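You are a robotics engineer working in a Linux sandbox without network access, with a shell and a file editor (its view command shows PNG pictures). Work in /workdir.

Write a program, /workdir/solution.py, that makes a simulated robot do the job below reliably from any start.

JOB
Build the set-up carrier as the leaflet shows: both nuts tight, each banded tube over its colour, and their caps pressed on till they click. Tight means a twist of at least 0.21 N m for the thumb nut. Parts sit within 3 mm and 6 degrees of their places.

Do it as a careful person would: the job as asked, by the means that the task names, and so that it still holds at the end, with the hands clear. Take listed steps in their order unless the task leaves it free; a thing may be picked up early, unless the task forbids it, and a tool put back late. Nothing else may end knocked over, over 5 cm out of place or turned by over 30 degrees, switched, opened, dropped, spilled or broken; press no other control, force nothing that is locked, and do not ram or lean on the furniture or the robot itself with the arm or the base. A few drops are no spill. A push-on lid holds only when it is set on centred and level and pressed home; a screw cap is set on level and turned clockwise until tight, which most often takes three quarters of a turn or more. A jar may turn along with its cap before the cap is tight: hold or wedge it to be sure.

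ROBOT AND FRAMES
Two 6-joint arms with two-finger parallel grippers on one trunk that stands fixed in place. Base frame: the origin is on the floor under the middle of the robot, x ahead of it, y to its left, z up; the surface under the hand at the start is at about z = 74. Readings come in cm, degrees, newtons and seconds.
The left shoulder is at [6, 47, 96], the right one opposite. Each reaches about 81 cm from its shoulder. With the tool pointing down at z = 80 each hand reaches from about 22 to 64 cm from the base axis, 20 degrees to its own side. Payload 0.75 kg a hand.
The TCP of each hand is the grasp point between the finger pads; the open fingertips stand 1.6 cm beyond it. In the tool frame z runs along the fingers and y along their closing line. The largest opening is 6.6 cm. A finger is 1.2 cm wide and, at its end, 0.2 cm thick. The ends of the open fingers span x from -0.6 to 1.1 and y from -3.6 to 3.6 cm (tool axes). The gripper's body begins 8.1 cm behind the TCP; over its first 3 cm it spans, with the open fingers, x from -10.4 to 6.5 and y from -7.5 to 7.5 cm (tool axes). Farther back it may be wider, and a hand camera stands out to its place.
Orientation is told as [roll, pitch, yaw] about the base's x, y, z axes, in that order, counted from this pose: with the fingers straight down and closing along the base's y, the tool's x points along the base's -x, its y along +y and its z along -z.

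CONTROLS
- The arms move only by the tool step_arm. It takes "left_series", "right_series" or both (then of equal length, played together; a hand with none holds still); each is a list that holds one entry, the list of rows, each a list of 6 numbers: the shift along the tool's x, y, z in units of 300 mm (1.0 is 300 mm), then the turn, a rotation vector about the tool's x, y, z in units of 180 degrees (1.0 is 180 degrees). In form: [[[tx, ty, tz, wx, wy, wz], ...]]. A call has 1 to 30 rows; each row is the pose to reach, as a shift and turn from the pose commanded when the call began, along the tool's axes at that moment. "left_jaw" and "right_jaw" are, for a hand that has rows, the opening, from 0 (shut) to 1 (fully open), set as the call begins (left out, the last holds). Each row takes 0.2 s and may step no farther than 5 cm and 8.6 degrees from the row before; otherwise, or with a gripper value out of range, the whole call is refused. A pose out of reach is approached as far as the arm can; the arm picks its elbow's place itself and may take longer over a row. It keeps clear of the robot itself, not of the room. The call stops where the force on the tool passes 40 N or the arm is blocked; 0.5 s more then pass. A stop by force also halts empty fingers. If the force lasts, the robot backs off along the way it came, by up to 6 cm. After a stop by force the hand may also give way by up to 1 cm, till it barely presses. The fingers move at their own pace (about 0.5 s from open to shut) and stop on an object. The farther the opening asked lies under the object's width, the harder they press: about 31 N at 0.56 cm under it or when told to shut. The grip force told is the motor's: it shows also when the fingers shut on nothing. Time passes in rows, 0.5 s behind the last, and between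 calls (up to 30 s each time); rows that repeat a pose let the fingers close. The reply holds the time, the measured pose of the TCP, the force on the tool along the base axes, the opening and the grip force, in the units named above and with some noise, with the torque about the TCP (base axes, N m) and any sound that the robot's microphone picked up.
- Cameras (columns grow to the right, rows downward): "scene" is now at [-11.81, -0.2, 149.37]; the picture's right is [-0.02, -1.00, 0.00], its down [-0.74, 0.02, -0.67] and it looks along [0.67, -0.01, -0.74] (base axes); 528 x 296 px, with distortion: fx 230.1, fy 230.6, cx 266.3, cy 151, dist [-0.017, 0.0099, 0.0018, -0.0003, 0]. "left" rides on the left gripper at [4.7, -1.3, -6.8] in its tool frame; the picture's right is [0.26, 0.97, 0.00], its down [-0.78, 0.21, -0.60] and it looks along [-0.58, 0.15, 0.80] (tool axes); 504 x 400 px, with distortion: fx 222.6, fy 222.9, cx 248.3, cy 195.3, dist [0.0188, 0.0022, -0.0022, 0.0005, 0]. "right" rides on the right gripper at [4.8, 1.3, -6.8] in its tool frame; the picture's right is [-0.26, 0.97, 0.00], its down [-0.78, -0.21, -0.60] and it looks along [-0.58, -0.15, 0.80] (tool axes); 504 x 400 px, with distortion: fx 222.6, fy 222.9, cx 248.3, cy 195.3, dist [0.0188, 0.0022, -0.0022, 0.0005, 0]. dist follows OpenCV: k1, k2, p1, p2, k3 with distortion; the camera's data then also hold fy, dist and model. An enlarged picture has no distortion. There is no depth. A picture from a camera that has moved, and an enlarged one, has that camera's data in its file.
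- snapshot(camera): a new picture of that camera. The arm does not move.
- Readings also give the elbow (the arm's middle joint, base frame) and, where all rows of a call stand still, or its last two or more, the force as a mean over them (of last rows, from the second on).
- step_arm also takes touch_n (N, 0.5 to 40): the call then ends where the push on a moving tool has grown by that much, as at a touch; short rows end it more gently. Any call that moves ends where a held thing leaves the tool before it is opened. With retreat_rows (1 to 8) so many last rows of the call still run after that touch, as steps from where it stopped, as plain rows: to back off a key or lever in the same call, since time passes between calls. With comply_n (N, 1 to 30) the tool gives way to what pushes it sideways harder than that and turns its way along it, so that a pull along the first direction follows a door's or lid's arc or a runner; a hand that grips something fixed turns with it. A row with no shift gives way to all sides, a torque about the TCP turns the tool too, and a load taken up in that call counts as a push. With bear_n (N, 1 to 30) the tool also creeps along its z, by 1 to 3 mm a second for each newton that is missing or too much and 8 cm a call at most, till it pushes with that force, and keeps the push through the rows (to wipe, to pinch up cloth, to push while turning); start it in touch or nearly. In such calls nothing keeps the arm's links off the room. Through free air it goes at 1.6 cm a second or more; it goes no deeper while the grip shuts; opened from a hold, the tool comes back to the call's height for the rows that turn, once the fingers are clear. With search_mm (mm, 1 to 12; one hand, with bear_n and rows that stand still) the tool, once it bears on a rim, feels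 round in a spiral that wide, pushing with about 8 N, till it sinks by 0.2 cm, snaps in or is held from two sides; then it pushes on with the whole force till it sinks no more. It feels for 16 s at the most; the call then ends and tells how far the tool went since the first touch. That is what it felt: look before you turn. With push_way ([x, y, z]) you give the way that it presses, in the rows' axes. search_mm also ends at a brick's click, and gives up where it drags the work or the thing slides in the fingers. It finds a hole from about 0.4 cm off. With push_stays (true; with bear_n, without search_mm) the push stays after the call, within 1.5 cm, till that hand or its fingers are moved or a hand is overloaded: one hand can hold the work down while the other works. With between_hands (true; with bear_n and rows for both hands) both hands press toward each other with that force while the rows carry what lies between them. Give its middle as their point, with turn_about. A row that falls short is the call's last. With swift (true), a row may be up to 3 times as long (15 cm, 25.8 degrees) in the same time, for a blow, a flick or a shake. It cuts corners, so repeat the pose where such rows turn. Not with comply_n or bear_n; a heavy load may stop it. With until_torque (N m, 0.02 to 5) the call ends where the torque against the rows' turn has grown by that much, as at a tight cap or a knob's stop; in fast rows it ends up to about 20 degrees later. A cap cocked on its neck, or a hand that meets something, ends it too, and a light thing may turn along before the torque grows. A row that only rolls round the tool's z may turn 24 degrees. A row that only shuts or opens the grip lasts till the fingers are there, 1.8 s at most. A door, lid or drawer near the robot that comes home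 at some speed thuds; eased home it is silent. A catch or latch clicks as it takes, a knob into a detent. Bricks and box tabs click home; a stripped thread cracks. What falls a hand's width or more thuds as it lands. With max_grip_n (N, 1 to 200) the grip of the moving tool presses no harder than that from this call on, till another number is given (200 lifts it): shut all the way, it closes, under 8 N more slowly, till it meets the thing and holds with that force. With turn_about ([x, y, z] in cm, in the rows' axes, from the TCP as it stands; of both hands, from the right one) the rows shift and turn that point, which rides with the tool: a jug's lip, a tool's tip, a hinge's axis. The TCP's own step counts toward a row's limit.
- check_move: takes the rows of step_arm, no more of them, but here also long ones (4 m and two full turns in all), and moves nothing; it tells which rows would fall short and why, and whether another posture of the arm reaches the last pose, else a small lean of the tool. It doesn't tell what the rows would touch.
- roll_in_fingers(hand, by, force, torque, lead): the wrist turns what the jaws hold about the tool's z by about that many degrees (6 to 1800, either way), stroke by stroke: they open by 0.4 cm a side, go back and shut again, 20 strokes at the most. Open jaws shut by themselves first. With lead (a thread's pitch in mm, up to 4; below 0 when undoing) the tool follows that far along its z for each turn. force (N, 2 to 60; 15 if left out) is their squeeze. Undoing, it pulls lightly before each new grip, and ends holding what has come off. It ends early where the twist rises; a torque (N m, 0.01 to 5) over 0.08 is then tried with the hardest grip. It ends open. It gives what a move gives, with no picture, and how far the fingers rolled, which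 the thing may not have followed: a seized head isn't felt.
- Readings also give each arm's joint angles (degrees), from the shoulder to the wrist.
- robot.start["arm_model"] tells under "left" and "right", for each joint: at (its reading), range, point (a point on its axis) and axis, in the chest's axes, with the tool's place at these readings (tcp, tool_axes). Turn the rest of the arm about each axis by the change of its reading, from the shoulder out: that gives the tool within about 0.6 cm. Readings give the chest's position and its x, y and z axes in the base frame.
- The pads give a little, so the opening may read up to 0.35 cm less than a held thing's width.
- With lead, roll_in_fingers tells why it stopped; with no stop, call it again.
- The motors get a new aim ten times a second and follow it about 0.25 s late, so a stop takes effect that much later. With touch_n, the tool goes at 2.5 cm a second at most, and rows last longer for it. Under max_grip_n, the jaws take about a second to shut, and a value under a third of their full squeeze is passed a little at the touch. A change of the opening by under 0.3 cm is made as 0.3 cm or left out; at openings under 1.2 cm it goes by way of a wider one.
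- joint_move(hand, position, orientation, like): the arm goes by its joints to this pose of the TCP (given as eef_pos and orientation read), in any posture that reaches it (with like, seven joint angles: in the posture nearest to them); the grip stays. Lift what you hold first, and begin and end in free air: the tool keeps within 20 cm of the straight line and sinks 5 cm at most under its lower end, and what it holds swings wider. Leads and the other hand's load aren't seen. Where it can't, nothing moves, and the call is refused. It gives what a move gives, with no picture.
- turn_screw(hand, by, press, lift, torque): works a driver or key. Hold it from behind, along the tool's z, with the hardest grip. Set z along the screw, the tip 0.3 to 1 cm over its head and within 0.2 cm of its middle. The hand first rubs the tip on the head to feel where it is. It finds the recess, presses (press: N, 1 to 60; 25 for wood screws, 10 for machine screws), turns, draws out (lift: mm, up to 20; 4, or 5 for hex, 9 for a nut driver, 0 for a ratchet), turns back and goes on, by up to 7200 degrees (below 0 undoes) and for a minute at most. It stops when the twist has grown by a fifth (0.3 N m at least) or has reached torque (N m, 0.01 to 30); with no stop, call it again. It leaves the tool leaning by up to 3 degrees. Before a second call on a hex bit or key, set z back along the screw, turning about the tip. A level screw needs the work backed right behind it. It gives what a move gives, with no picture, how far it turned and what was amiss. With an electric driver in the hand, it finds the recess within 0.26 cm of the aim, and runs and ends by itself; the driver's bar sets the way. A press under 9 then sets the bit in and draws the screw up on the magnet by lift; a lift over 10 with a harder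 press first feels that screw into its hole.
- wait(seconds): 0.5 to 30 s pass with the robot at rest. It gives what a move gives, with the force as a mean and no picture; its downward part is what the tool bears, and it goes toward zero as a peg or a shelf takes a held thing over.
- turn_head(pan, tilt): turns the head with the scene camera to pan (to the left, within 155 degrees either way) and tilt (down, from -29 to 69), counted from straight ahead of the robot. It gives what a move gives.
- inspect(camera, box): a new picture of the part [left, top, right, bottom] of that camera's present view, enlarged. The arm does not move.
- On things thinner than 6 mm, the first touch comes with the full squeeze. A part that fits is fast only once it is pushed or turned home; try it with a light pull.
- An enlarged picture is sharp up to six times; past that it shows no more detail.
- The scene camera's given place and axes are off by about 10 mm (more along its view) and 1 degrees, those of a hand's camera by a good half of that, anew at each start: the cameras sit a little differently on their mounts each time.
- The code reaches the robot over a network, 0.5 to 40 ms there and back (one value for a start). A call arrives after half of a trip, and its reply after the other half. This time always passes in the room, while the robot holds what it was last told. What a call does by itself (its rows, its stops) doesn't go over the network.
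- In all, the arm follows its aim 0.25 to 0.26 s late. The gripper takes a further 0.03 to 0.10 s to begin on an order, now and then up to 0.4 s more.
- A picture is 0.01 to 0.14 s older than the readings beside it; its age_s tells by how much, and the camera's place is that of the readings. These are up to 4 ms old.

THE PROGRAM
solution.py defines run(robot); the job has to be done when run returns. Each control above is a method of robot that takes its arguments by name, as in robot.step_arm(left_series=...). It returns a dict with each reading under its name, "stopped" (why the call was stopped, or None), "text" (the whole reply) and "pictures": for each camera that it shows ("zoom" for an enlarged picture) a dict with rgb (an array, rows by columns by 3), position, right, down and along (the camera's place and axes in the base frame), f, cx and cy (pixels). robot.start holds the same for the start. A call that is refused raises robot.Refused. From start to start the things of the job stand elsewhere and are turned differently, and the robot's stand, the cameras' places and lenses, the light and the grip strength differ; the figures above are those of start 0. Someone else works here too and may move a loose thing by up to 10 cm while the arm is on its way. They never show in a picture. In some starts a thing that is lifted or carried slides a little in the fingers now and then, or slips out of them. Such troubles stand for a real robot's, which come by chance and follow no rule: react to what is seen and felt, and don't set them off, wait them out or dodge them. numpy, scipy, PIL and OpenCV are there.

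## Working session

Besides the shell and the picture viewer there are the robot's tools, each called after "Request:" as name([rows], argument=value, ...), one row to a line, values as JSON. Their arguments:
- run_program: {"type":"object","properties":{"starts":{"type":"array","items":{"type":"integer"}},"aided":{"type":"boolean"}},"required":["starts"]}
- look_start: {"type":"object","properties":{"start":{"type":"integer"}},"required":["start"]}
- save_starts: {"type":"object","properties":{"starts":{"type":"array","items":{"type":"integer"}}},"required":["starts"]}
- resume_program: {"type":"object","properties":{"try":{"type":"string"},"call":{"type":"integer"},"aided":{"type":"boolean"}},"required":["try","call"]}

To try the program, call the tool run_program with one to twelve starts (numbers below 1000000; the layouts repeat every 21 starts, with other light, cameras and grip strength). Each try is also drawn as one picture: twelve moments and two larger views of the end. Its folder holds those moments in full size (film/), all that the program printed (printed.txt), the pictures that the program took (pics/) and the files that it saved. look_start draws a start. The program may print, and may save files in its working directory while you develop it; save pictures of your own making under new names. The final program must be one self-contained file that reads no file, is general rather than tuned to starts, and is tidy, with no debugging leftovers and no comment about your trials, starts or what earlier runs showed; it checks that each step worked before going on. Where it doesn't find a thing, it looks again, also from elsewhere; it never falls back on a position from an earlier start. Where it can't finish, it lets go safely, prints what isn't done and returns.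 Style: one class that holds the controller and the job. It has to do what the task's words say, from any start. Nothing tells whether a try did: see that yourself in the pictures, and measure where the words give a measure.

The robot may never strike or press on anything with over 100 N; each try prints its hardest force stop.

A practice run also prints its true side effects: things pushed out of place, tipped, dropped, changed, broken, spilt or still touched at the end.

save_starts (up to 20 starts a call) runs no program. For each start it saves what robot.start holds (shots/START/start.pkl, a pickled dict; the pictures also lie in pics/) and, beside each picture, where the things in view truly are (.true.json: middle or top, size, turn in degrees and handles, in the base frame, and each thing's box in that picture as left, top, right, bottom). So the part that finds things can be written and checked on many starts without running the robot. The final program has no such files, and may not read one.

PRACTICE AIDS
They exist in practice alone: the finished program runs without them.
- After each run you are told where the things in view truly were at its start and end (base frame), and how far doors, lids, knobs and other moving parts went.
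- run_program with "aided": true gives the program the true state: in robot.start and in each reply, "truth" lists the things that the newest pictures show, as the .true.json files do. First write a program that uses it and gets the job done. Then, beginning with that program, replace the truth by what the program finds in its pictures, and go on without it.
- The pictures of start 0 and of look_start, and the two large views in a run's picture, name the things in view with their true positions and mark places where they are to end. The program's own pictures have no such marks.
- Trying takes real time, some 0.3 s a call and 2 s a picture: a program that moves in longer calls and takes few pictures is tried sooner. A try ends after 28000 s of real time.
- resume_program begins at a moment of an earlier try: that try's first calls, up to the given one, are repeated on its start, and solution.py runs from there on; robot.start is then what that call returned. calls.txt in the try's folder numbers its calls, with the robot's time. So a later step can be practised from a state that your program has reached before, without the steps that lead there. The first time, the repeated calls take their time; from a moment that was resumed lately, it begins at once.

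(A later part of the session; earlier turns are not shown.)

```bash
cd /workdir && cat src/e_job.py
```

```text
    # ---- The job

    def choose(self, kind, goal):
        """The loose part of a kind to take next: one in the way, one that is getting shut in, else the easiest."""
        if not self.loose(kind):
            self.search(kind)
        parts = self.loose(kind)
        if not parts:
            raise RuntimeError(f"no further {kind} is to be found")
        nearest = min(parts, key=lambda p: length((middle(p) - goal[:3, 3])[:2]))
        if length((middle(nearest) - goal[:3, 3])[:2]) < 4.5:
            return nearest
        return min(parts, key=lambda p: getattr(self.plan(p, goal), "cost", 999)
                   - TIGHT * (tilt(p.pose) > 60 or self.shut_in(p)))

    def set_down(self, plan):
        """Leaves the held part at a station, or where it came from."""
        arm, part = plan.arm, plan.arm.held
        if part.kind == "tube" and tilt(plan.goal) < 30:
            self.fit_tube(plan)
        else:
            self.align(plan, 0.6, 2)
        if self.holding(arm):
            self.lower(plan, patience=2)
            self.let_go(arm, HOLDS[part.kind].width + 1.4, Z * 3)
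            part.pose = plan.rest

    def bring(self, pick, goal, fit_in):
        """Takes the part that pick() names to the goal, by way of stations if need be, till fit_in() succeeds."""
        for _ in range(12):
            part = pick(goal)
            if part.place == "set" and length(gap(part.pose, goal)[:3]) < 1:
                return part
            plan = self.approach(part, goal)
            if plan and self.take(part, plan):
                if not plan.final:
                    self.set_down(plan)
                elif fit_in(plan):
                    return part
                elif self.holding(plan.arm):
                    self.set_down(plan.arm.source)
            if part.place == "lost":
                self.survey()
        raise RuntimeError(f"a {part.kind} does not go into its place")

    def fit_cup(self, plan):
        arm, cup = plan.arm, plan.arm.held
        if not self.insert(plan) and arm.held:
            return False
        self.let_go(arm, 5.0, Z * 3)
        return self.seated(arm, cup, plan.goal)

    def place_cup(self, y):
        self.bring(partial(self.choose, "cup"), frame((0, y, BED)), self.fit_cup)

    def plate_plan(self, goal):
        """How to carry the plate: across its width, near its middle, as low over the cups as the hand can go."""
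        plans, solids = [], self.solids(self.plate)
        drops = np.arange(0, 2.3, 0.25)
        for arm in self.arms:
            for off in (0, 1, 2, 3, -1.5):
                for lean in range(0, 40, 3):
                    axes = leaning(-90 * arm.sign, lean)
                    hold = frame((0, off * arm.sign, 0.3) - axes @ (0.3, 0, 0.6), axes)
                    hold[2, 3] += max(0.19 - apply(self.plate.pose @ hold, TIP)[2], 0)
                    take, leave = self.plate.pose @ hold, goal @ hold
                    if not all(self.reaches(arm, shifted(p, Z * z), 0.1) for p in (take, leave) for z in (0, 6)):
                        continue
                    free = self.clearance(arm, [take] + [shifted(leave, Z * z) for z in drops], 6.6, solids).min(1) > 0.05
                    if free[0] and free[-1]:
                        drop = drops[free[1:].argmax()]
                        cost = 0.5 * abs(off) + 2 * drop + lean / 30 + ramp(self.stretch(arm, leave), 56.5, 59.6) ** 2
                        plans.append(Bag(arm=arm, take=take, leave=leave, goal=goal, onto=None, drop=drop, cost=cost))
        return min(plans, key=lambda p: p.cost, default=None)

    def take_plate(self, plan):
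        """Grips and lifts the plate if it is seen where the plan has it; tells whether the hand has it."""
        arm, plate = plan.arm, self.plate
        self.travel(arm, shifted(plan.take, Z * 3), 6.6)
        prior = firmness(np.eye(3), 0.6, 3)
        fit = self.fit_part(plate, [self.look(arm)], plate.pose, plate.pose, prior, (18, 12, 8, 5, 3, 2.5))
        if fit.share < 0.5:
            self.forget(plate)
            return False
        if length(gap(fit.pose, plate.pose) * np.repeat([1, 8], 3)) > 0.3:
            plate.pose, plate.place = fit.pose, "loose"
            return False
        self.settle(arm, shifted(plan.take, Z * 1.8), PAD, 0.12, 0.4, 1, 4)
        self.glide(arm, plan.take, 0.6)
        self.settle(arm, plan.take, PAD, 0.12, 0.15, 1, 4)
        self.set_jaw(arm, 0, 5)
        return self.lift(plan, plate, inverse(self.tool(arm)) @ plate.pose, 2)

    def place_plate(self):
        plate, goal = self.plate, frame(Z * PLATE_SEAT)
        for _ in range(10):
            if plate.place == "lost":
                self.find_plate()
            if length(gap(plate.pose, goal)[:3]) < 1:
                self.travel(self.right, self.within_reach(self.right, (-5, -6, 14), self.heading(self.right, 0 * Z), 20))
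                if self.seated(self.right, plate, goal):
                    return
            plan = self.plate_plan(goal)
            if not plan:
                self.forget(plate)
            elif self.take_plate(plan):
                self.insert(plan, plan.drop, 0.6)
                if self.holding(plan.arm) and plate.pose[2, 3] > BED + height("cup") - 0.6:
                    self.set_down(plan.arm.source)
                    continue
                self.let_go(plan.arm, 6.6, Z * 5.5)
                if self.seated(plan.arm, plate, goal):
                    return
                self.forget(plate)
        raise RuntimeError("the keeper plate does not go into its place")

    def fit_nut(self, plan):
        arm, nut = plan.arm, plan.arm.held
        if not self.insert(plan, 0.05) and arm.held:
            return False
        self.let_go(arm, 3.9, Z * 2)
        return self.seated(arm, nut, plan.goal)

    def stroke_plan(self, nut, goal):
        """The arm and the tool's poses for the longest free clockwise stroke round a nut on its stud."""
        solids, plans = self.solids(nut), []
        for arm in self.arms:
            yaws = self.heading(arm, goal[:3, 3]) + np.arange(165, -166, -NOTCH)
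            for lean in (0, 6, 12, 18, 22, 24, 26, 28, 31, 35, 39, 43, 47):
                pad = goal[:3, 3] + Z * (1.1 + 0.35 * ramp(lean, 12, 24))
                poses = [frame(pad - axes @ PAD, axes) for axes in (leaning(yaw, lean) for yaw in yaws)]
                room, first = self.clearance(arm, poses, 3.9, solids).min(1), 0
                for last, pose in enumerate(poses):
                    free = room[last] > 0.08 and self.reaches(arm, pose, 0.1)
                    first = max(first, last - int(180 / NOTCH)) if free else last + 1
                    sweep = (last - first) * NOTCH
                    if sweep > 20:
                        worth = (12 * np.log(sweep) + min(sweep, 50) - lean / 3
                                 + 10 * min(room[first:last + 1].min(), 0.45))
                        plans.append((worth, arm, poses[first:last:2] + [pose]))
        if not plans:
            raise RuntimeError("no hand can turn the nut")
        return max(plans, key=lambda p: p[0])[1:]

    def stroke(self, arm, poses, torque):
        """Grips the nut, turns it through the poses or up to a torque, and goes back open.
        Tells how far the nut was turned and whether the torque was reached."""
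        self.settle(arm, poses[0], PAD, 0.17, 0.2, 2, 4)
        self.set_jaw(arm, 0)
        if not 2.4 < arm.opening < 3.2:
            self.set_jaw(arm, 3.9)
            return 0.0, False
        self.follow(arm, [self.joints(arm, p) for p in poses[1:]], free=False, spin=7.8, until_torque=torque)
        reached = any(w in (self.reading["stopped"] or "") for w in ("torque", "twist", "asked"))
        last = int(np.argmin([length(gap(p, self.tool(arm))[3:]) for p in poses]))
        self.set_jaw(arm, 3.9, 3)
        self.follow(arm, [self.joints(arm, shifted(p, Z * 0.1)) for p in poses[last::-1]], spin=7.8)
        return 2 * NOTCH * last, reached

    def tighten(self, nut, goal):
        """Runs a nut down stroke by stroke till it withstands the torque again and again,
        and is seen to be down or has made most of the thread's turns."""
        arm, poses = self.stroke_plan(nut, goal)
        above, firm, unseen, turned, effort = nut.pose[2, 3] - goal[2, 3], 0, np.inf, 0.0, 0.0
        self.travel(arm, shifted(poses[0], Z * (above + 1.5)), 3.9)
        while True:
            if unseen > 450 or firm:
                start = shifted(goal, Z * above)
                fit = self.fit_part(nut, [self.look(arm)], start, start, firmness(np.eye(3), (0.3, 0.3, 1), 1))
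                if fit.score > 0.5:
                    above, unseen = max(fit.pose[2, 3] - goal[2, 3], 0), 0
            down = above < 0.2 or firm >= 3 and turned * NUT_PITCH / 360 > 0.7 * NUT_RUN
            if down and firm >= 2 or firm >= 12 or effort > 4000:
                break
            angle, reached = self.stroke(arm, [shifted(p, Z * (above - 0.08)) for p in poses], 0.3)
            above, firm = max(above - NUT_PITCH * angle / 360, 0), (firm + 1) * reached
            turned, unseen, effort = turned + angle * (firm < 2), unseen + max(angle, 30), effort + max(angle, 30)
        self.glide(arm, shifted(self.tool(arm), Z * 4))
        if not down:
            raise RuntimeError("a nut does not run down")
        nut.pose = goal
        if firm < 2:
            self.doubts.append("the fingers slip on a nut before its torque is confirmed")

    def place_nut(self, y):
        nut = self.bring(partial(self.choose, "nut"), frame((0, y, NUT_SEAT + NUT_RUN)), self.fit_nut)
        self.tighten(nut, frame((0, y, NUT_SEAT)))

    def tube_for(self, goal):
        tube = self.tubes[PINS.index(goal[1, 3])]
        if tube.place == "lost":
            self.find_tube(tube)
        return tube

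    def fit_tube(self, plan):
        arm, tube = plan.arm, plan.arm.held
        if not self.insert(plan, angle=0.8) and arm.held:
            return False
        self.let_go(arm, 3.9, Z * 5.5)
        if not self.seated(arm, tube, plan.goal):
            self.forget(tube)
        return tube.place == "set"

    def place_tube(self, y):
        self.bring(self.tube_for, frame((0, y, TUBE_SEAT)), self.fit_tube)

    def fit_cap(self, plan):
        arm, cap = plan.arm, plan.arm.held
        plan.onto = min(self.tubes, key=lambda tube: length(gap(tube.pose, plan.goal)[:2]))
        self.clicked = False
        if not self.insert(plan, 0.12) and arm.held and not self.clicked:
            return False
        if arm.held and not self.clicked:
            self.press(arm, arm.grip[:3, 3])
        self.let_go(arm, 3.9, Z * 3)
        for _ in range(3):
            if not self.seated(arm, cap, plan.goal) and not self.clicked:
                return False
            if self.clicked:
                cap.place = "set"
                return True
            self.push_home(arm, cap)
        cap.place = "loose"
        return False

    def push_home(self, arm, cap):
        """Presses a cap that sits on its tube with the shut fingertips."""
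        top = apply(cap.pose, Z * height("cap"))
        for lean in range(4, 50, 3):
            axes = leaning(self.heading(arm, top), lean)
            pose = frame(top - axes @ TIP, axes)
            if self.reaches(arm, shifted(pose, Z), 1.5):
                self.travel(arm, shifted(pose, Z * 2), 0.0)
                self.look(arm)
                self.settle(arm, shifted(pose, Z * 0.5), TIP)
                self.settle(arm, shifted(pose, Z * 0.1), TIP, rounds=4)
                self.press(arm, TIP)
                self.glide(arm, shifted(self.tool(arm), Z * 3))
                return

    def place_cap(self, y):
        self.bring(partial(self.choose, "cap"), frame((0, y, CAP_SEAT)), self.fit_cap)

    def make_way(self):
        """Sets the nuts and caps that would be shut in later down where they stay within reach."""
        self.survey()
        for part in self.loose("nut", "cap"):
            arms = [arm for arm in self.arms if self.shut_in(part) and self.holds(arm, part, part.pose)]
            for station in self.stations(part, arms[-1:])[:1] if arms else ():
                plan = self.approach(part, station)
                if plan and self.take(part, plan):
                    self.set_down(plan)

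    def prepare(self):
        self.find_board()
        self.tubes = self.match_colours()
        for arm in self.arms[::-1]:
            self.calibrate(arm)
        self.make_way()

    def look_over(self):
        """Checks with the hands clear that every part is still in its place."""
        view = self.head_look(-5, 5, -19, 19, 15)
        for part in self.parts:
            fit = self.fit_part(part, [view], part.pose, part.pose, firmness(np.eye(3), (0.3, 0.3, 0.1), 2))
            if fit.score < 0.35 or length(gap(fit.pose, part.pose)[:3]) > 0.7:
                self.doubts.append(f"a {part.kind} is not seen in its place")

    def steps(self):
        steps = [("finding the kit", self.prepare)]
        steps += [(f"cup {i + 1}", partial(self.place_cup, y)) for i, y in enumerate(PINS)][::-1]
        steps += [("keeper plate", self.place_plate)]
        steps += [(f"nut {i + 1}", partial(self.place_nut, y)) for i, y in enumerate(STUDS)]
        steps += [("making way", self.make_way)]
        steps += [(f"tube {i + 1}", partial(self.place_tube, y)) for i, y in enumerate(PINS)]
        steps += [(f"cap {i + 1}", partial(self.place_cap, y)) for i, y in enumerate(PINS)]
        return steps + [("final check", self.look_over)]

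    def withdraw(self):
        """Puts back what a hand still holds and takes both hands clear."""
        for arm in self.arms:
            try:
                if self.holding(arm):
                    self.set_down(arm.source)
                self.park(arm)
            except self.failures as failure:
                self.set_jaw(arm, 6.6)
                print(f"The {arm.name} hand has let go where it is: {failure}.")

    def build(self):
        steps = self.steps()
        try:
            while steps:
                steps[0][1]()
                del steps[0]
        except self.failures as failure:
            print(f"Stopped: {failure}. Not done: {', '.join(name for name, _ in steps)}.")
            self.withdraw()
        for doubt in self.doubts:
            print(f"Not confirmed: {doubt}.")
        if not steps and not self.doubts:
            print("The carrier is built.")
```

```bash
cd /workdir && cat src/a_head.py
```

```text
"""Builds the set-up carrier: cups, keeper plate, thumb nuts, tubes, caps.

Lengths are in cm and poses are 4 x 4 matrices. The working frame lies on the kit
board under the middle of the carrier, and goes along if that slides: x away from the
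robot, y to the left, z up.
Every picture is matched to the kit's edges, which keeps each arm's calibration up
to date, and every part is measured where it lies, in the fingers and in its place.
"""
from functools import partial
from types import SimpleNamespace as Bag

import cv2
import numpy as np
from scipy.optimize import linear_sum_assignment
from scipy.spatial import ConvexHull
from scipy.spatial.transform import Rotation

DEG = np.pi / 180
X, Y, Z = np.eye(3)
DOWN = np.diag([-1.0, 1.0, -1.0])
JOINTS = [0, 1, 3, 4, 5, 6]
STIFFNESS = np.array([200, 240, 210, 100, 110, 25]) * 100.0
UPPER_ARM, FOREARM, HAND, ELBOW_KINK = 30.59, 30.0, 20.0, 11.31 * DEG
REACH = 60.0  # From shoulder to wrist; a straighter arm is hard to steer.
JOLT = np.diag(np.r_[[0.3 * DEG] * 6, [0] * 6, 0.25, 0.25, 0.05] ** 2)  # What a bump may do to an arm's calibration.

BOARD_HEIGHT, TABLE, BED = 74.9, -0.9, 1.8
PLATE_SEAT, NUT_SEAT, TUBE_SEAT, CAP_SEAT = 2.65, 3.25, 2.6, 12.6
NUT_PITCH, NUT_RUN, NOTCH = 0.125, 0.7, 3.75
BOARD = (-21.5, 11.5, -35.0, 35.0)
PINS = (9.3, 3.1, -3.1, -9.3)
STUDS = (15.5, -15.5)
HOLDERS = ((-1.5, -23.5), (-1.5, -30.5), (6.5, -23.5), (6.5, -30.5))
PLATE_REST = (-13.5, 0.0, 1.4)
PLATE_SIZE, PLATE_PLAY = (-2.8, 2.8, -17.0, 17.0, 0.0, 0.6), 0.07

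# Round parts: a stack of drums (radius, foot, top), further rings (radius, height, weight),
# the drum that stands for a taper and shows no edges, and the roughness of the outline.
SHAPES = {
    "cup": Bag(drums=((2.5, 0, 0.6), (2.0, 0.6, 5.3), (1.8, 5.3, 5.5)),
               rings=((1.3, 5.3, 1), (1.5, 5.5, 0.3), (1.8, 5.5, 0.3)), taper=2, rough=0.0),
    "nut": Bag(drums=((0.8, 0, 0.5), (1.44, 0.5, 1.6)), rings=((0.43, 0, 1), (0.43, 1.6, 1)), taper=None, rough=0.08),
    "cap": Bag(drums=((1.4, 0, 0.2), (1.33, 0.2, 1.28), (1.22, 1.28, 1.4)), rings=((1.12, 0, 1),), taper=None, rough=0.0),
    "tube": Bag(drums=((1.245, 0, 5.75), (1.255, 5.75, 8.25), (1.1, 8.25, 9.7), (0.95, 9.7, 11.0)),
                rings=((0.85, 11.0, 1),), taper=2, rough=0.0),
    "pin": Bag(drums=((0.7, 0, 0.5), (0.5, 0.5, 0.7)), rings=(), taper=None, rough=0.0),
    "stud": Bag(drums=((1.2, 0, 0.85), (0.4, 0.85, 3.12)), rings=(), taper=None, rough=0.0),
}

# The score from which a picture shows a part to be in its place.
SEEN = {"cup": 0.5, "plate": 0.7, "nut": 0.66, "tube": 0.5, "cap": 0.45}

# How parts are held: heights of the pads' middle on the part, its width, the tilt from which it rights
# itself, the height over its place from which it goes in, and the room left under it for sliding down.
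HOLDS = {
    "cup": Bag(levels=(3.8, 4.5), width=4.0, rock=12, rise=1.15, slide=0.4),
    "nut": Bag(levels=(1.1, 1.25, 1.4, 0.7), width=2.9, rock=22, rise=1.55, slide=0),
    "cap": Bag(levels=(0.85, 1.05, 1.25, 0.45), width=2.7, rock=25, rise=1.5, slide=0),
    "tube": Bag(levels=(7.2, 8.2), width=2.5, rock=0, rise=5.2, slide=1.8),
    "plate": Bag(width=5.6, rise=5.15, slide=0),
}
PAD, TIP = np.array([0.3, 0.0, 1.0]), np.array([0.85, 0.0, 1.46])
TIGHT = 30  # The cost of a hold that leaves no room to spare.
LEANS = (-135, -120, -90, -75, -60, -45, -30, -20, -10, 0, 8, 16, 23, 29, 34, 39, 46, 54, 64, 75, 90, 105, 125, 140)

# Cross-sections of a finger in the tool frame: z, x from, x to, outwards from, outwards to.
FINGER = ((1.5, -0.13, 0.86, 0.0, 0.17), (-3.4, -1.9, 1.85, 0.48, 2.35),
          (-5.3, -2.7, 3.0, 0.65, 2.8), (-8.1, -2.7, 2.9, 0.65, 2.8))


def unit(v):
    return v / (np.linalg.norm(v, axis=-1, keepdims=True) + 1e-12)


def length(v):
    return float(np.linalg.norm(v))


def ramp(v, low, high):
    return np.clip((v - low) / (high - low), 0, 1)


def turn(w):
    return cv2.Rodrigues(np.asarray(w, float))[0]


def frame(place=(0, 0, 0), axes=np.eye(3)):
    pose = np.eye(4)
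    pose[:3, :3], pose[:3, 3] = axes, place
    return pose


def inverse(pose):
    return frame(-pose[:3, :3].T @ pose[:3, 3], pose[:3, :3].T)


def apply(pose, points):
    return np.asarray(points) @ pose[:3, :3].T + pose[:3, 3]


def shifted(pose, by):
    return frame(pose[:3, 3] + by, pose[:3, :3])


def nudged(pose, twist):
    return frame(pose[:3, 3] + twist[:3], turn(twist[3:]) @ pose[:3, :3])


def gap(to, start):
    """The shift and rotation vector that lead from one pose to another."""
    return np.r_[to[:3, 3] - start[:3, 3], Rotation.from_matrix(to[:3, :3] @ start[:3, :3].T).as_rotvec()]


def squared(axes):
    u, _, vt = np.linalg.svd(axes)
    return u @ vt


def tilt(pose):
    return float(np.arccos(np.clip(pose[2, 2], -1, 1))) / DEG


def upright(axis):
    """The smallest rotation that takes z to the given axis."""
    hinge = np.cross(Z, axis)
    return turn((unit(hinge) if length(hinge) > 1e-6 else X) * np.arctan2(length(hinge), axis[2]))


def leaning(yaw, lean):
    """Tool axes with the fingers leaning out along the yaw, both in degrees."""
    return turn(Z * yaw * DEG) @ turn(-Y * lean * DEG) @ DOWN


def firmness(axes, place, angle):
    """Information matrix of a pose, from its spreads (cm, degrees) along the given axes."""
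    both = np.kron(np.eye(2), axes)
    return both @ np.diag(np.r_[np.ones(3) * place, np.ones(3) * angle * DEG] ** -2.0) @ both.T


def height(kind):
    return SHAPES[kind].drums[-1][2]


def middle(part):
    return apply(part.pose, Z * (0.3 if part.kind == "plate" else height(part.kind) / 2))


# Edge samples are rows of: point (3), step to the next sample (3), weight, roughness.

def line(a, b, weight=1.0, step=0.4):
    a, b = np.array(a, float), np.array(b, float)
    n = max(2, int(length(b - a) / step))
    rows = np.zeros((n, 8))
    rows[:, :3], rows[:, 3:6], rows[:, 6] = a + np.outer((np.arange(n) + 0.5) / n, b - a), (b - a) / n, weight
    return rows


def ring(x, y, z, radius, rough=0.0, weight=1.0):
    n = int(16 + 16 * radius)
    a = np.arange(n) * 2 * np.pi / n
    c, s = radius * np.cos(a), radius * np.sin(a)
    rows = np.zeros((n, 8))
    rows[:, 0], rows[:, 1], rows[:, 2] = x + c, y + s, z
    rows[:, 3], rows[:, 4], rows[:, 6], rows[:, 7] = -s * 2 * np.pi / n, c * 2 * np.pi / n, weight, rough
    return rows


def oblong(x0, x1, y0, y1, z, eye=None):
    """A level outline. Seen from an eye, the rims over visible walls count less."""
    walls = [False] * 4 if eye is None else [eye[1] < y0, eye[0] > x1, eye[1] > y1, eye[0] < x0]
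    corners = [(x0, y0, z), (x1, y0, z), (x1, y1, z), (x0, y1, z), (x0, y0, z)]
    return np.vstack([line(corners[i], corners[i + 1], 0.2 if walls[i] else 1.0) for i in range(4)])


def moved(pose, rows):
    return np.c_[apply(pose, rows[:, :3]), rows[:, 3:6] @ pose[:3, :3].T, rows[:, 6:]]


def part_edges(kind, pose, eye):
    eye = apply(inverse(pose), eye)
    if kind == "plate":
        rows = [oblong(-2.78, 2.78, -16.98, 16.98, 0.6, eye)]
        rows += [ring(0, y, 0.6, 2.07) for y in PINS] + [ring(0, y, 0.6, 0.47) for y in STUDS]
        return moved(pose, np.vstack(rows))
    shape = SHAPES[kind]
    rows = [ring(0, 0, z, r, weight=weight) for r, z, weight in shape.rings]
    for i, (r, z0, z1) in enumerate(shape.drums):
        if i == shape.taper:
            continue
        if i == 0 or r > shape.drums[i - 1][0] + 0.05:
            rows.append(ring(0, 0, z0, r, shape.rough))
        rows.append(ring(0, 0, z1, r, shape.rough))
        if z1 - z0 > 0.3 and length(eye[:2]) > r:
            for side in (1, -1):
                a = np.arctan2(eye[1], eye[0]) + side * np.arccos(r / length(eye[:2]))
                foot = r * np.array([np.cos(a), np.sin(a), 0])
                rows.append(line(foot + z0 * Z, foot + z1 * Z, step=0.25))
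                rows[-1][:, 7] = shape.rough
    rows = np.vstack(rows)
    if kind == "tube":  # Its thin rim shows the inner edge on the near side and the outer edge on the far side.
        rows = rows[(rows[:, 2] < 11) | ((np.hypot(*rows[:, :2].T) < 0.9) == (rows[:, :2] @ unit(eye[:2]) > 0.1))]
    return moved(pose, rows)


def filling(kind):
    """Points that fill an upright part, from its centre; a tube's band is left out."""
    if kind == "tube":
        return np.vstack([ring(0, 0, z, 0.75)[::5, :3] for z in (-4.9, -3.6, -2.4, -1.2, -0.3, 3.4, 4.2, 5.0)])
    radius = max(SHAPES[kind].drums, key=lambda drum: drum[2] - drum[1])[0]
    return np.vstack([ring(0, 0, z * height(kind), r * radius)[::k, :3]
                      for z in (-0.4, 0, 0.4) for r, k in ((0.9, 3), (0.5, 5))])


def finger_edges(opening):
    rows = []
    for side in (1, -1):
        near, far, back, outer, inner = (
            np.array([x, side * (opening / 2 + out), z]) for x, out, z in (
                (0.864, -0.01, 1.46), (-0.129, -0.01, 1.427), (0.864, 0.16, 1.46),
                (1.649, 1.939, -2.5), (-2.447, 0.638, -5.0)))
        rows += [line(near, far, step=0.08)[2:-2], line(back, outer, step=0.2)[1:], line(far, inner, step=0.3)[1:]]
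    return np.vstack(rows)


# Solids are drums (radius, foot, top) or convex bodies (planes), each in a frame of its own.

def block(x0, x1, y0, y1, z0, z1, pose=np.eye(4)):
    planes = np.c_[np.vstack([-np.eye(3), np.eye(3)]), [x0, y0, z0, -x1, -y1, -z1]]
    corners = apply(pose, [(x, y, z) for x in (x0, x1) for y in (y0, y1) for z in (z0, z1)])
    return Bag(into=inverse(pose), planes=planes, drum=None, low=corners.min(0), high=corners.max(0))


def part_solids(kind, pose):
    if kind == "plate":
        return [Bag(holes=True, **vars(block(*PLATE_SIZE, pose)))]
    solids = [block(-r, r, -r, r, z0, z1, pose) for r, z0, z1 in SHAPES[kind].drums]
    for solid in solids:
        solid.drum, solid.planes = -solid.planes[0, 3], solid.planes[[2, 5]]
    return solids


def finger_corners(opening, side):
    return np.array([[(x, side * (opening / 2 + out), z) for x in (x0, x1) for out in (u0, u1)]
                     for z, x0, x1, u0, u1 in FINGER])


def finger_solids(tool, opening):
    solids = []
    for side in (1, -1):
        corners = finger_corners(opening, side)
        for piece, margin in ((corners[:2], 0.1), (corners[1:], 0.2)):
            planes = np.unique(ConvexHull(piece.reshape(-1, 3)).equations.round(5), axis=0)
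            solids.append(Bag(into=inverse(tool), planes=planes - [0, 0, 0, margin], drum=None))
    return solids


def hand_balls(opening, sign):
    """Balls (x, y, z, radius) that cover the hand in the tool frame."""
    balls = [(5.3, -1.4 * sign, -7.5, 1.9), (0, 0, -13, 3.8), (0, 0, -17, 3.8), (0, 0, -20, 3.8)]
    balls += [(x, y, -9.4, 1.7) for x in (-1.8, 0, 1.8) for y in np.linspace(-6.4, 6.4, 8)]
    balls += [(x, y, z, 1.9) for x in (-7.5, -10.5) for y in (-1, 1) for z in (-11.3, -13.5)]
    for side in (1, -1):
        corners = finger_corners(opening, side)
        for i, n in enumerate((7, 2, 2)):
            for t in np.arange(n) / n:
                level = corners[i] * (1 - t) + corners[i + 1] * t
                balls += [(*p, 0.13 - 0.03 * p[2]) for p in np.vstack([level, (level[:2] + level[2:]) / 2])]
    return np.array(balls)


def pierced(solids, points, eye, beyond=False, inset=0.03):
    """Whether the lines from the points to the eye, or on beyond the points, cross a solid."""
    hit = np.zeros(len(points), bool)
    for solid in solids:
        p = apply(solid.into, points)
        d = apply(solid.into, eye) - p
        rate = d @ solid.planes[:, :3].T + 1e-12
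        t = -(p @ solid.planes[:, :3].T + solid.planes[:, 3] + inset) / rate
        enter = np.maximum(np.where(rate < 0, t, -9).max(1), -9 if beyond else 0)
        leave = np.minimum(np.where(rate > 0, t, 9).min(1), 1)
        if solid.drum:
            a, b = (d[:, :2] ** 2).sum(1) + 1e-12, (p[:, :2] * d[:, :2]).sum(1)
            root = np.sqrt(np.maximum(b * b - a * ((p[:, :2] ** 2).sum(1) - (solid.drum - inset) ** 2), 0))
            enter, leave = np.maximum(enter, (-b - root) / a), np.minimum(leave, (root - b) / a)
        if hasattr(solid, "holes"):
            ends = np.stack([p + d * enter[:, None], p + d * leave[:, None]])
            leave[(np.hypot(ends[..., :1], ends[..., 1:2] - PINS) < 2.04).all(0).any(1)] = -99
        hit |= enter < leave
    return hit


def distance(solids, points, most=6.0):
    least = np.full(points.shape[:-1], most)
    x, y, z = np.moveaxis(points, -1, 0).copy()
    for solid in solids:
        low, high = solid.low - most, solid.high + most
        near = (x > low[0]) & (x < high[0]) & (y > low[1]) & (y < high[1]) & (z < high[2])
        p = apply(solid.into, points[near])
        out = solid.planes[:, :3] @ p.T + solid.planes[:, 3:]
        if solid.drum:
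            out = np.vstack([out, np.hypot(p[:, 0], p[:, 1]) - solid.drum])
        least[near] = np.minimum(least[near], np.linalg.norm(np.maximum(out, 0), axis=0) + np.minimum(out.max(0), 0))
    return least


# Pictures.

def make_view(picture):
    rgb = cv2.GaussianBlur(picture["rgb"].astype(np.float32), (0, 0), 0.7)
    r, g, b = np.moveaxis(rgb, 2, 0)
    axes = squared(np.stack([picture[k] for k in ("right", "down", "along")], 1))
    return Bag(rgb=rgb, layers=np.dstack([(r + g + b) / 3, 1.5 * (r - g), 1.5 * (b - (r + g) / 2)]),
               pose=frame(picture["position"], axes), size=np.array(rgb.shape[1::-1]),
               focal=np.array([picture["f"], picture.get("fy", picture["f"])]),
               centre=np.array([picture["cx"], picture["cy"]]),
               dist=np.array(picture.get("dist", np.zeros(5)), float), fingers=[], tints={}, balance=np.ones(3))


def project(view, points):
    """Pixels of points, and whether they are in the picture."""
    c = (points - view.pose[:3, 3]) @ view.pose[:3, :3]
    depth = np.maximum(c[..., 2], 0.5)
    x, y = c[..., 0] / depth, c[..., 1] / depth
    k1, k2, p1, p2 = view.dist[:4]
    r = np.minimum(x * x + y * y, 4)
    g = 1 + k1 * r + k2 * r * r
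    uv = np.stack([x * g + 2 * p1 * x * y + p2 * (r + 2 * x * x),
                   y * g + 2 * p2 * x * y + p1 * (r + 2 * y * y)], -1) * view.focal + view.centre
    return uv, (c[..., 2] > 1.5) & (r < 4) & ((uv > 3) & (uv < view.size - 4)).all(-1)


def pixels(image, uv):
    u, v = np.moveaxis(np.rint(uv).astype(int), -1, 0)
    return image[np.clip(v, 0, image.shape[0] - 1), np.clip(u, 0, image.shape[1] - 1)]


def tint(view, kind):
    """How well each pixel has the colour of this kind of part, from 0 to 1."""
    if kind not in view.tints:
        r, g, b = np.moveaxis(view.rgb * view.balance, 2, 0)
        hue = (g - b) / np.maximum(r - b, 1)
        if kind == "cap":
            share = ramp((r - g) / (r + 20), 0.2, 0.34) * ramp(hue, 0.34, 0.22)
        elif kind == "tube":
            share = ramp(np.maximum(r, b) / np.median(g), 0.65, 0.4)
        else:
            share = ramp((r - b) / (r + 15), 0.3, 0.48) * ramp(hue, 0.35, 0.5)
        if kind == "nut":
            v, u = np.indices(r.shape)
            rays = np.dstack([(np.dstack([u, v]) - view.centre) / view.focal, np.ones(r.shape)]) @ view.pose[:3, :3].T
            x, y, _ = np.moveaxis(view.pose[:3, 3] - rays * view.pose[2, 3] / np.minimum(rays[..., 2:], -0.01), 2, 0)
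            board = (x > BOARD[0] + 0.3) & (x < BOARD[1] - 0.3) & (np.abs(y) < BOARD[3] - 0.3)
            yellow = np.minimum(r - b, view.rgb[..., 0] - view.rgb[..., 2])
            share = np.maximum(share, board * ramp(view.rgb[..., :2].min(2), 205, 230) * ramp(yellow, 14, 26))
        view.tints[kind] = share.astype(np.float32)
    return view.tints[kind]


def silhouette(view, kind, pose, grow=0.0):
    mask = np.zeros(view.size[::-1], np.uint8)
    for r, z0, z1 in SHAPES[kind].drums:
        points = apply(pose, np.vstack([ring(0, 0, z, r + grow)[:, :3] for z in (z0 - grow, z1 + grow)]))
        uv, inside = project(view, points)
        if inside.any():
            cv2.fillConvexPoly(mask, cv2.convexHull(np.rint(np.clip(uv, -3000, 3000)).astype(np.int32)), 1)
    return mask > 0


def match_edges(view, rows, span, pivot, layers=None):
    """Seeks an edge across each sample. Gives the Jacobian for a twist about the pivot,
    the offsets and their tolerance in pixels, the samples' weights and the edges' clearness."""
    uv, inside = project(view, rows[:, :3])
    rows, uv = rows[inside], uv[inside]
    if not len(rows):
        return np.zeros((0, 10))
    along = project(view, rows[:, :3] + 0.05 * rows[:, 3:6])[0] - uv
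    weight = rows[:, 6] * np.minimum(np.linalg.norm(along, axis=1) * 4, 1.5)
    normal = unit(along)[:, ::-1] * [1, -1]
    pace = 0.5 if span < 7 else 1.0
    t = np.arange(-span - 1, span + 1.01, pace)
    grid = (uv[:, None] + normal[:, None] * t[:, None]).astype(np.float32)
    profile = np.atleast_3d(cv2.remap(view.layers if layers is None else layers, grid, None, cv2.INTER_CUBIC,
                                      borderMode=cv2.BORDER_REPLICATE))
    slope = np.linalg.norm(profile[:, 2:] - profile[:, :-2], axis=2) / (2 * pace)
    before, here, after, t = slope[:, :-2], slope[:, 1:-1], slope[:, 2:], t[2:-2]
    peak = here * ((here >= before) & (here > after))
    best = np.arange(len(rows)), (np.sqrt(peak) * np.exp(-(t / span) ** 2)).argmax(1)
    offset = t[best[1]] + 0.5 * pace * np.clip(
        (before - after)[best] / np.minimum((before - 2 * here + after)[best], -1e-6), -1, 1)
    c = (rows[:, :3] - view.pose[:3, 3]) @ view.pose[:3, :3]
    scale = view.focal[0] / c[:, 2]
    pull = np.c_[normal, -(normal * c[:, :2]).sum(1) / c[:, 2]] * scale[:, None] @ view.pose[:3, :3].T
    return np.c_[pull, np.cross(rows[:, :3] - pivot, pull), offset, 0.3 * span + rows[:, 7] * scale,
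                 weight, ramp(peak[best], 1.5, 5.5)]


def solve_edges(matches, prior, pull):
    """The robust twist that lays the samples on their edges, given a prior that pulls by a twist."""
    jac, (offset, tolerance, weight, clear) = matches[:, :6], matches[:, 6:].T
    twist = np.zeros(6)
    for loose in (2.5, 1.5, 1, 1):
        miss = (offset - jac @ twist) / tolerance
        w = weight * clear / (1 + (miss / loose) ** 2) ** 2 / (1.5 * tolerance) ** 2
        info = jac.T @ (jac * w[:, None])
        twist = np.linalg.solve(info + prior, jac.T @ (w * offset) + prior @ pull)
    found = float((weight * clear * np.exp(-0.5 * miss ** 2)).sum())
    return Bag(twist=twist, info=info, found=found, sought=float(weight.sum()), share=found / (weight.sum() + 3))


# Arms.

def chain(arm, q):
    """The tool's pose and its Jacobian at these joint angles."""
    pose, axes, points = np.eye(4), np.zeros((6, 3)), np.zeros((6, 3))
    for i in range(6):
        axes[i], points[i] = pose[:3, :3] @ arm.axes[i], apply(pose, arm.points[i])
        r = turn(arm.axes[i] * (q[i] - arm.zero[i]))
        pose = pose @ frame(arm.points[i] - r @ arm.points[i], r)
    pose = pose @ arm.tool
    return pose, np.vstack([np.cross(axes, pose[:3, 3] - points).T, axes.T])


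def lag(q, way=0.0):
    """How far joints that came this way rest beyond their command, by sag and friction."""
    reach = UPPER_ARM * np.sin(q[1] + ELBOW_KINK) + FOREARM * np.sin(q[1] + q[2])
    sag, friction = [0, 0.0265 * reach, 0.012 * reach, 0, 0.25, 0], [0.22, 0.0155 * reach, 0.3, 0.08, 0.1, 0.15]
    return (np.array(sag) - np.array(friction) * way) * DEG


def polish(arm, pose, q):
    for _ in range(3):
        now, jac = chain(arm, q)
        jac[3:] *= HAND
        q = q + np.linalg.solve(jac.T @ jac + 0.05 * np.eye(6), jac.T @ (gap(pose, now) * np.repeat([1, HAND], 3)))
    return q


def angles(arm, pose):
    """Joint angles that bring the tool to a pose of the base frame, or as near as the arm reaches."""
    wrist = pose[:3, 3] - HAND * pose[:3, 2] - arm.points[1]
    d = np.clip(length(wrist), 10, REACH + 0.25)
    pose = shifted(pose, unit(wrist) * (d - length(wrist)))
    rise = np.arcsin(unit(wrist)[2]) + np.arccos((UPPER_ARM ** 2 + d * d - FOREARM ** 2) / (2 * UPPER_ARM * d))
    bend = np.arccos((d * d - UPPER_ARM ** 2 - FOREARM ** 2) / (2 * UPPER_ARM * FOREARM))
    heading = np.arctan2(wrist[1], wrist[0])
    forearm = turn(Z * heading) @ turn(Y * (np.pi / 2 - rise + bend))
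    twist, pitch, roll = Rotation.from_matrix(forearm.T @ pose[:3, :3]).as_euler("ZYZ")
    q = np.array([heading, np.pi / 2 - rise - ELBOW_KINK, bend + ELBOW_KINK, twist, pitch, roll])
    return polish(arm, pose, q * [-arm.sign, 1, 1, -arm.sign, 1, -arm.sign])
```

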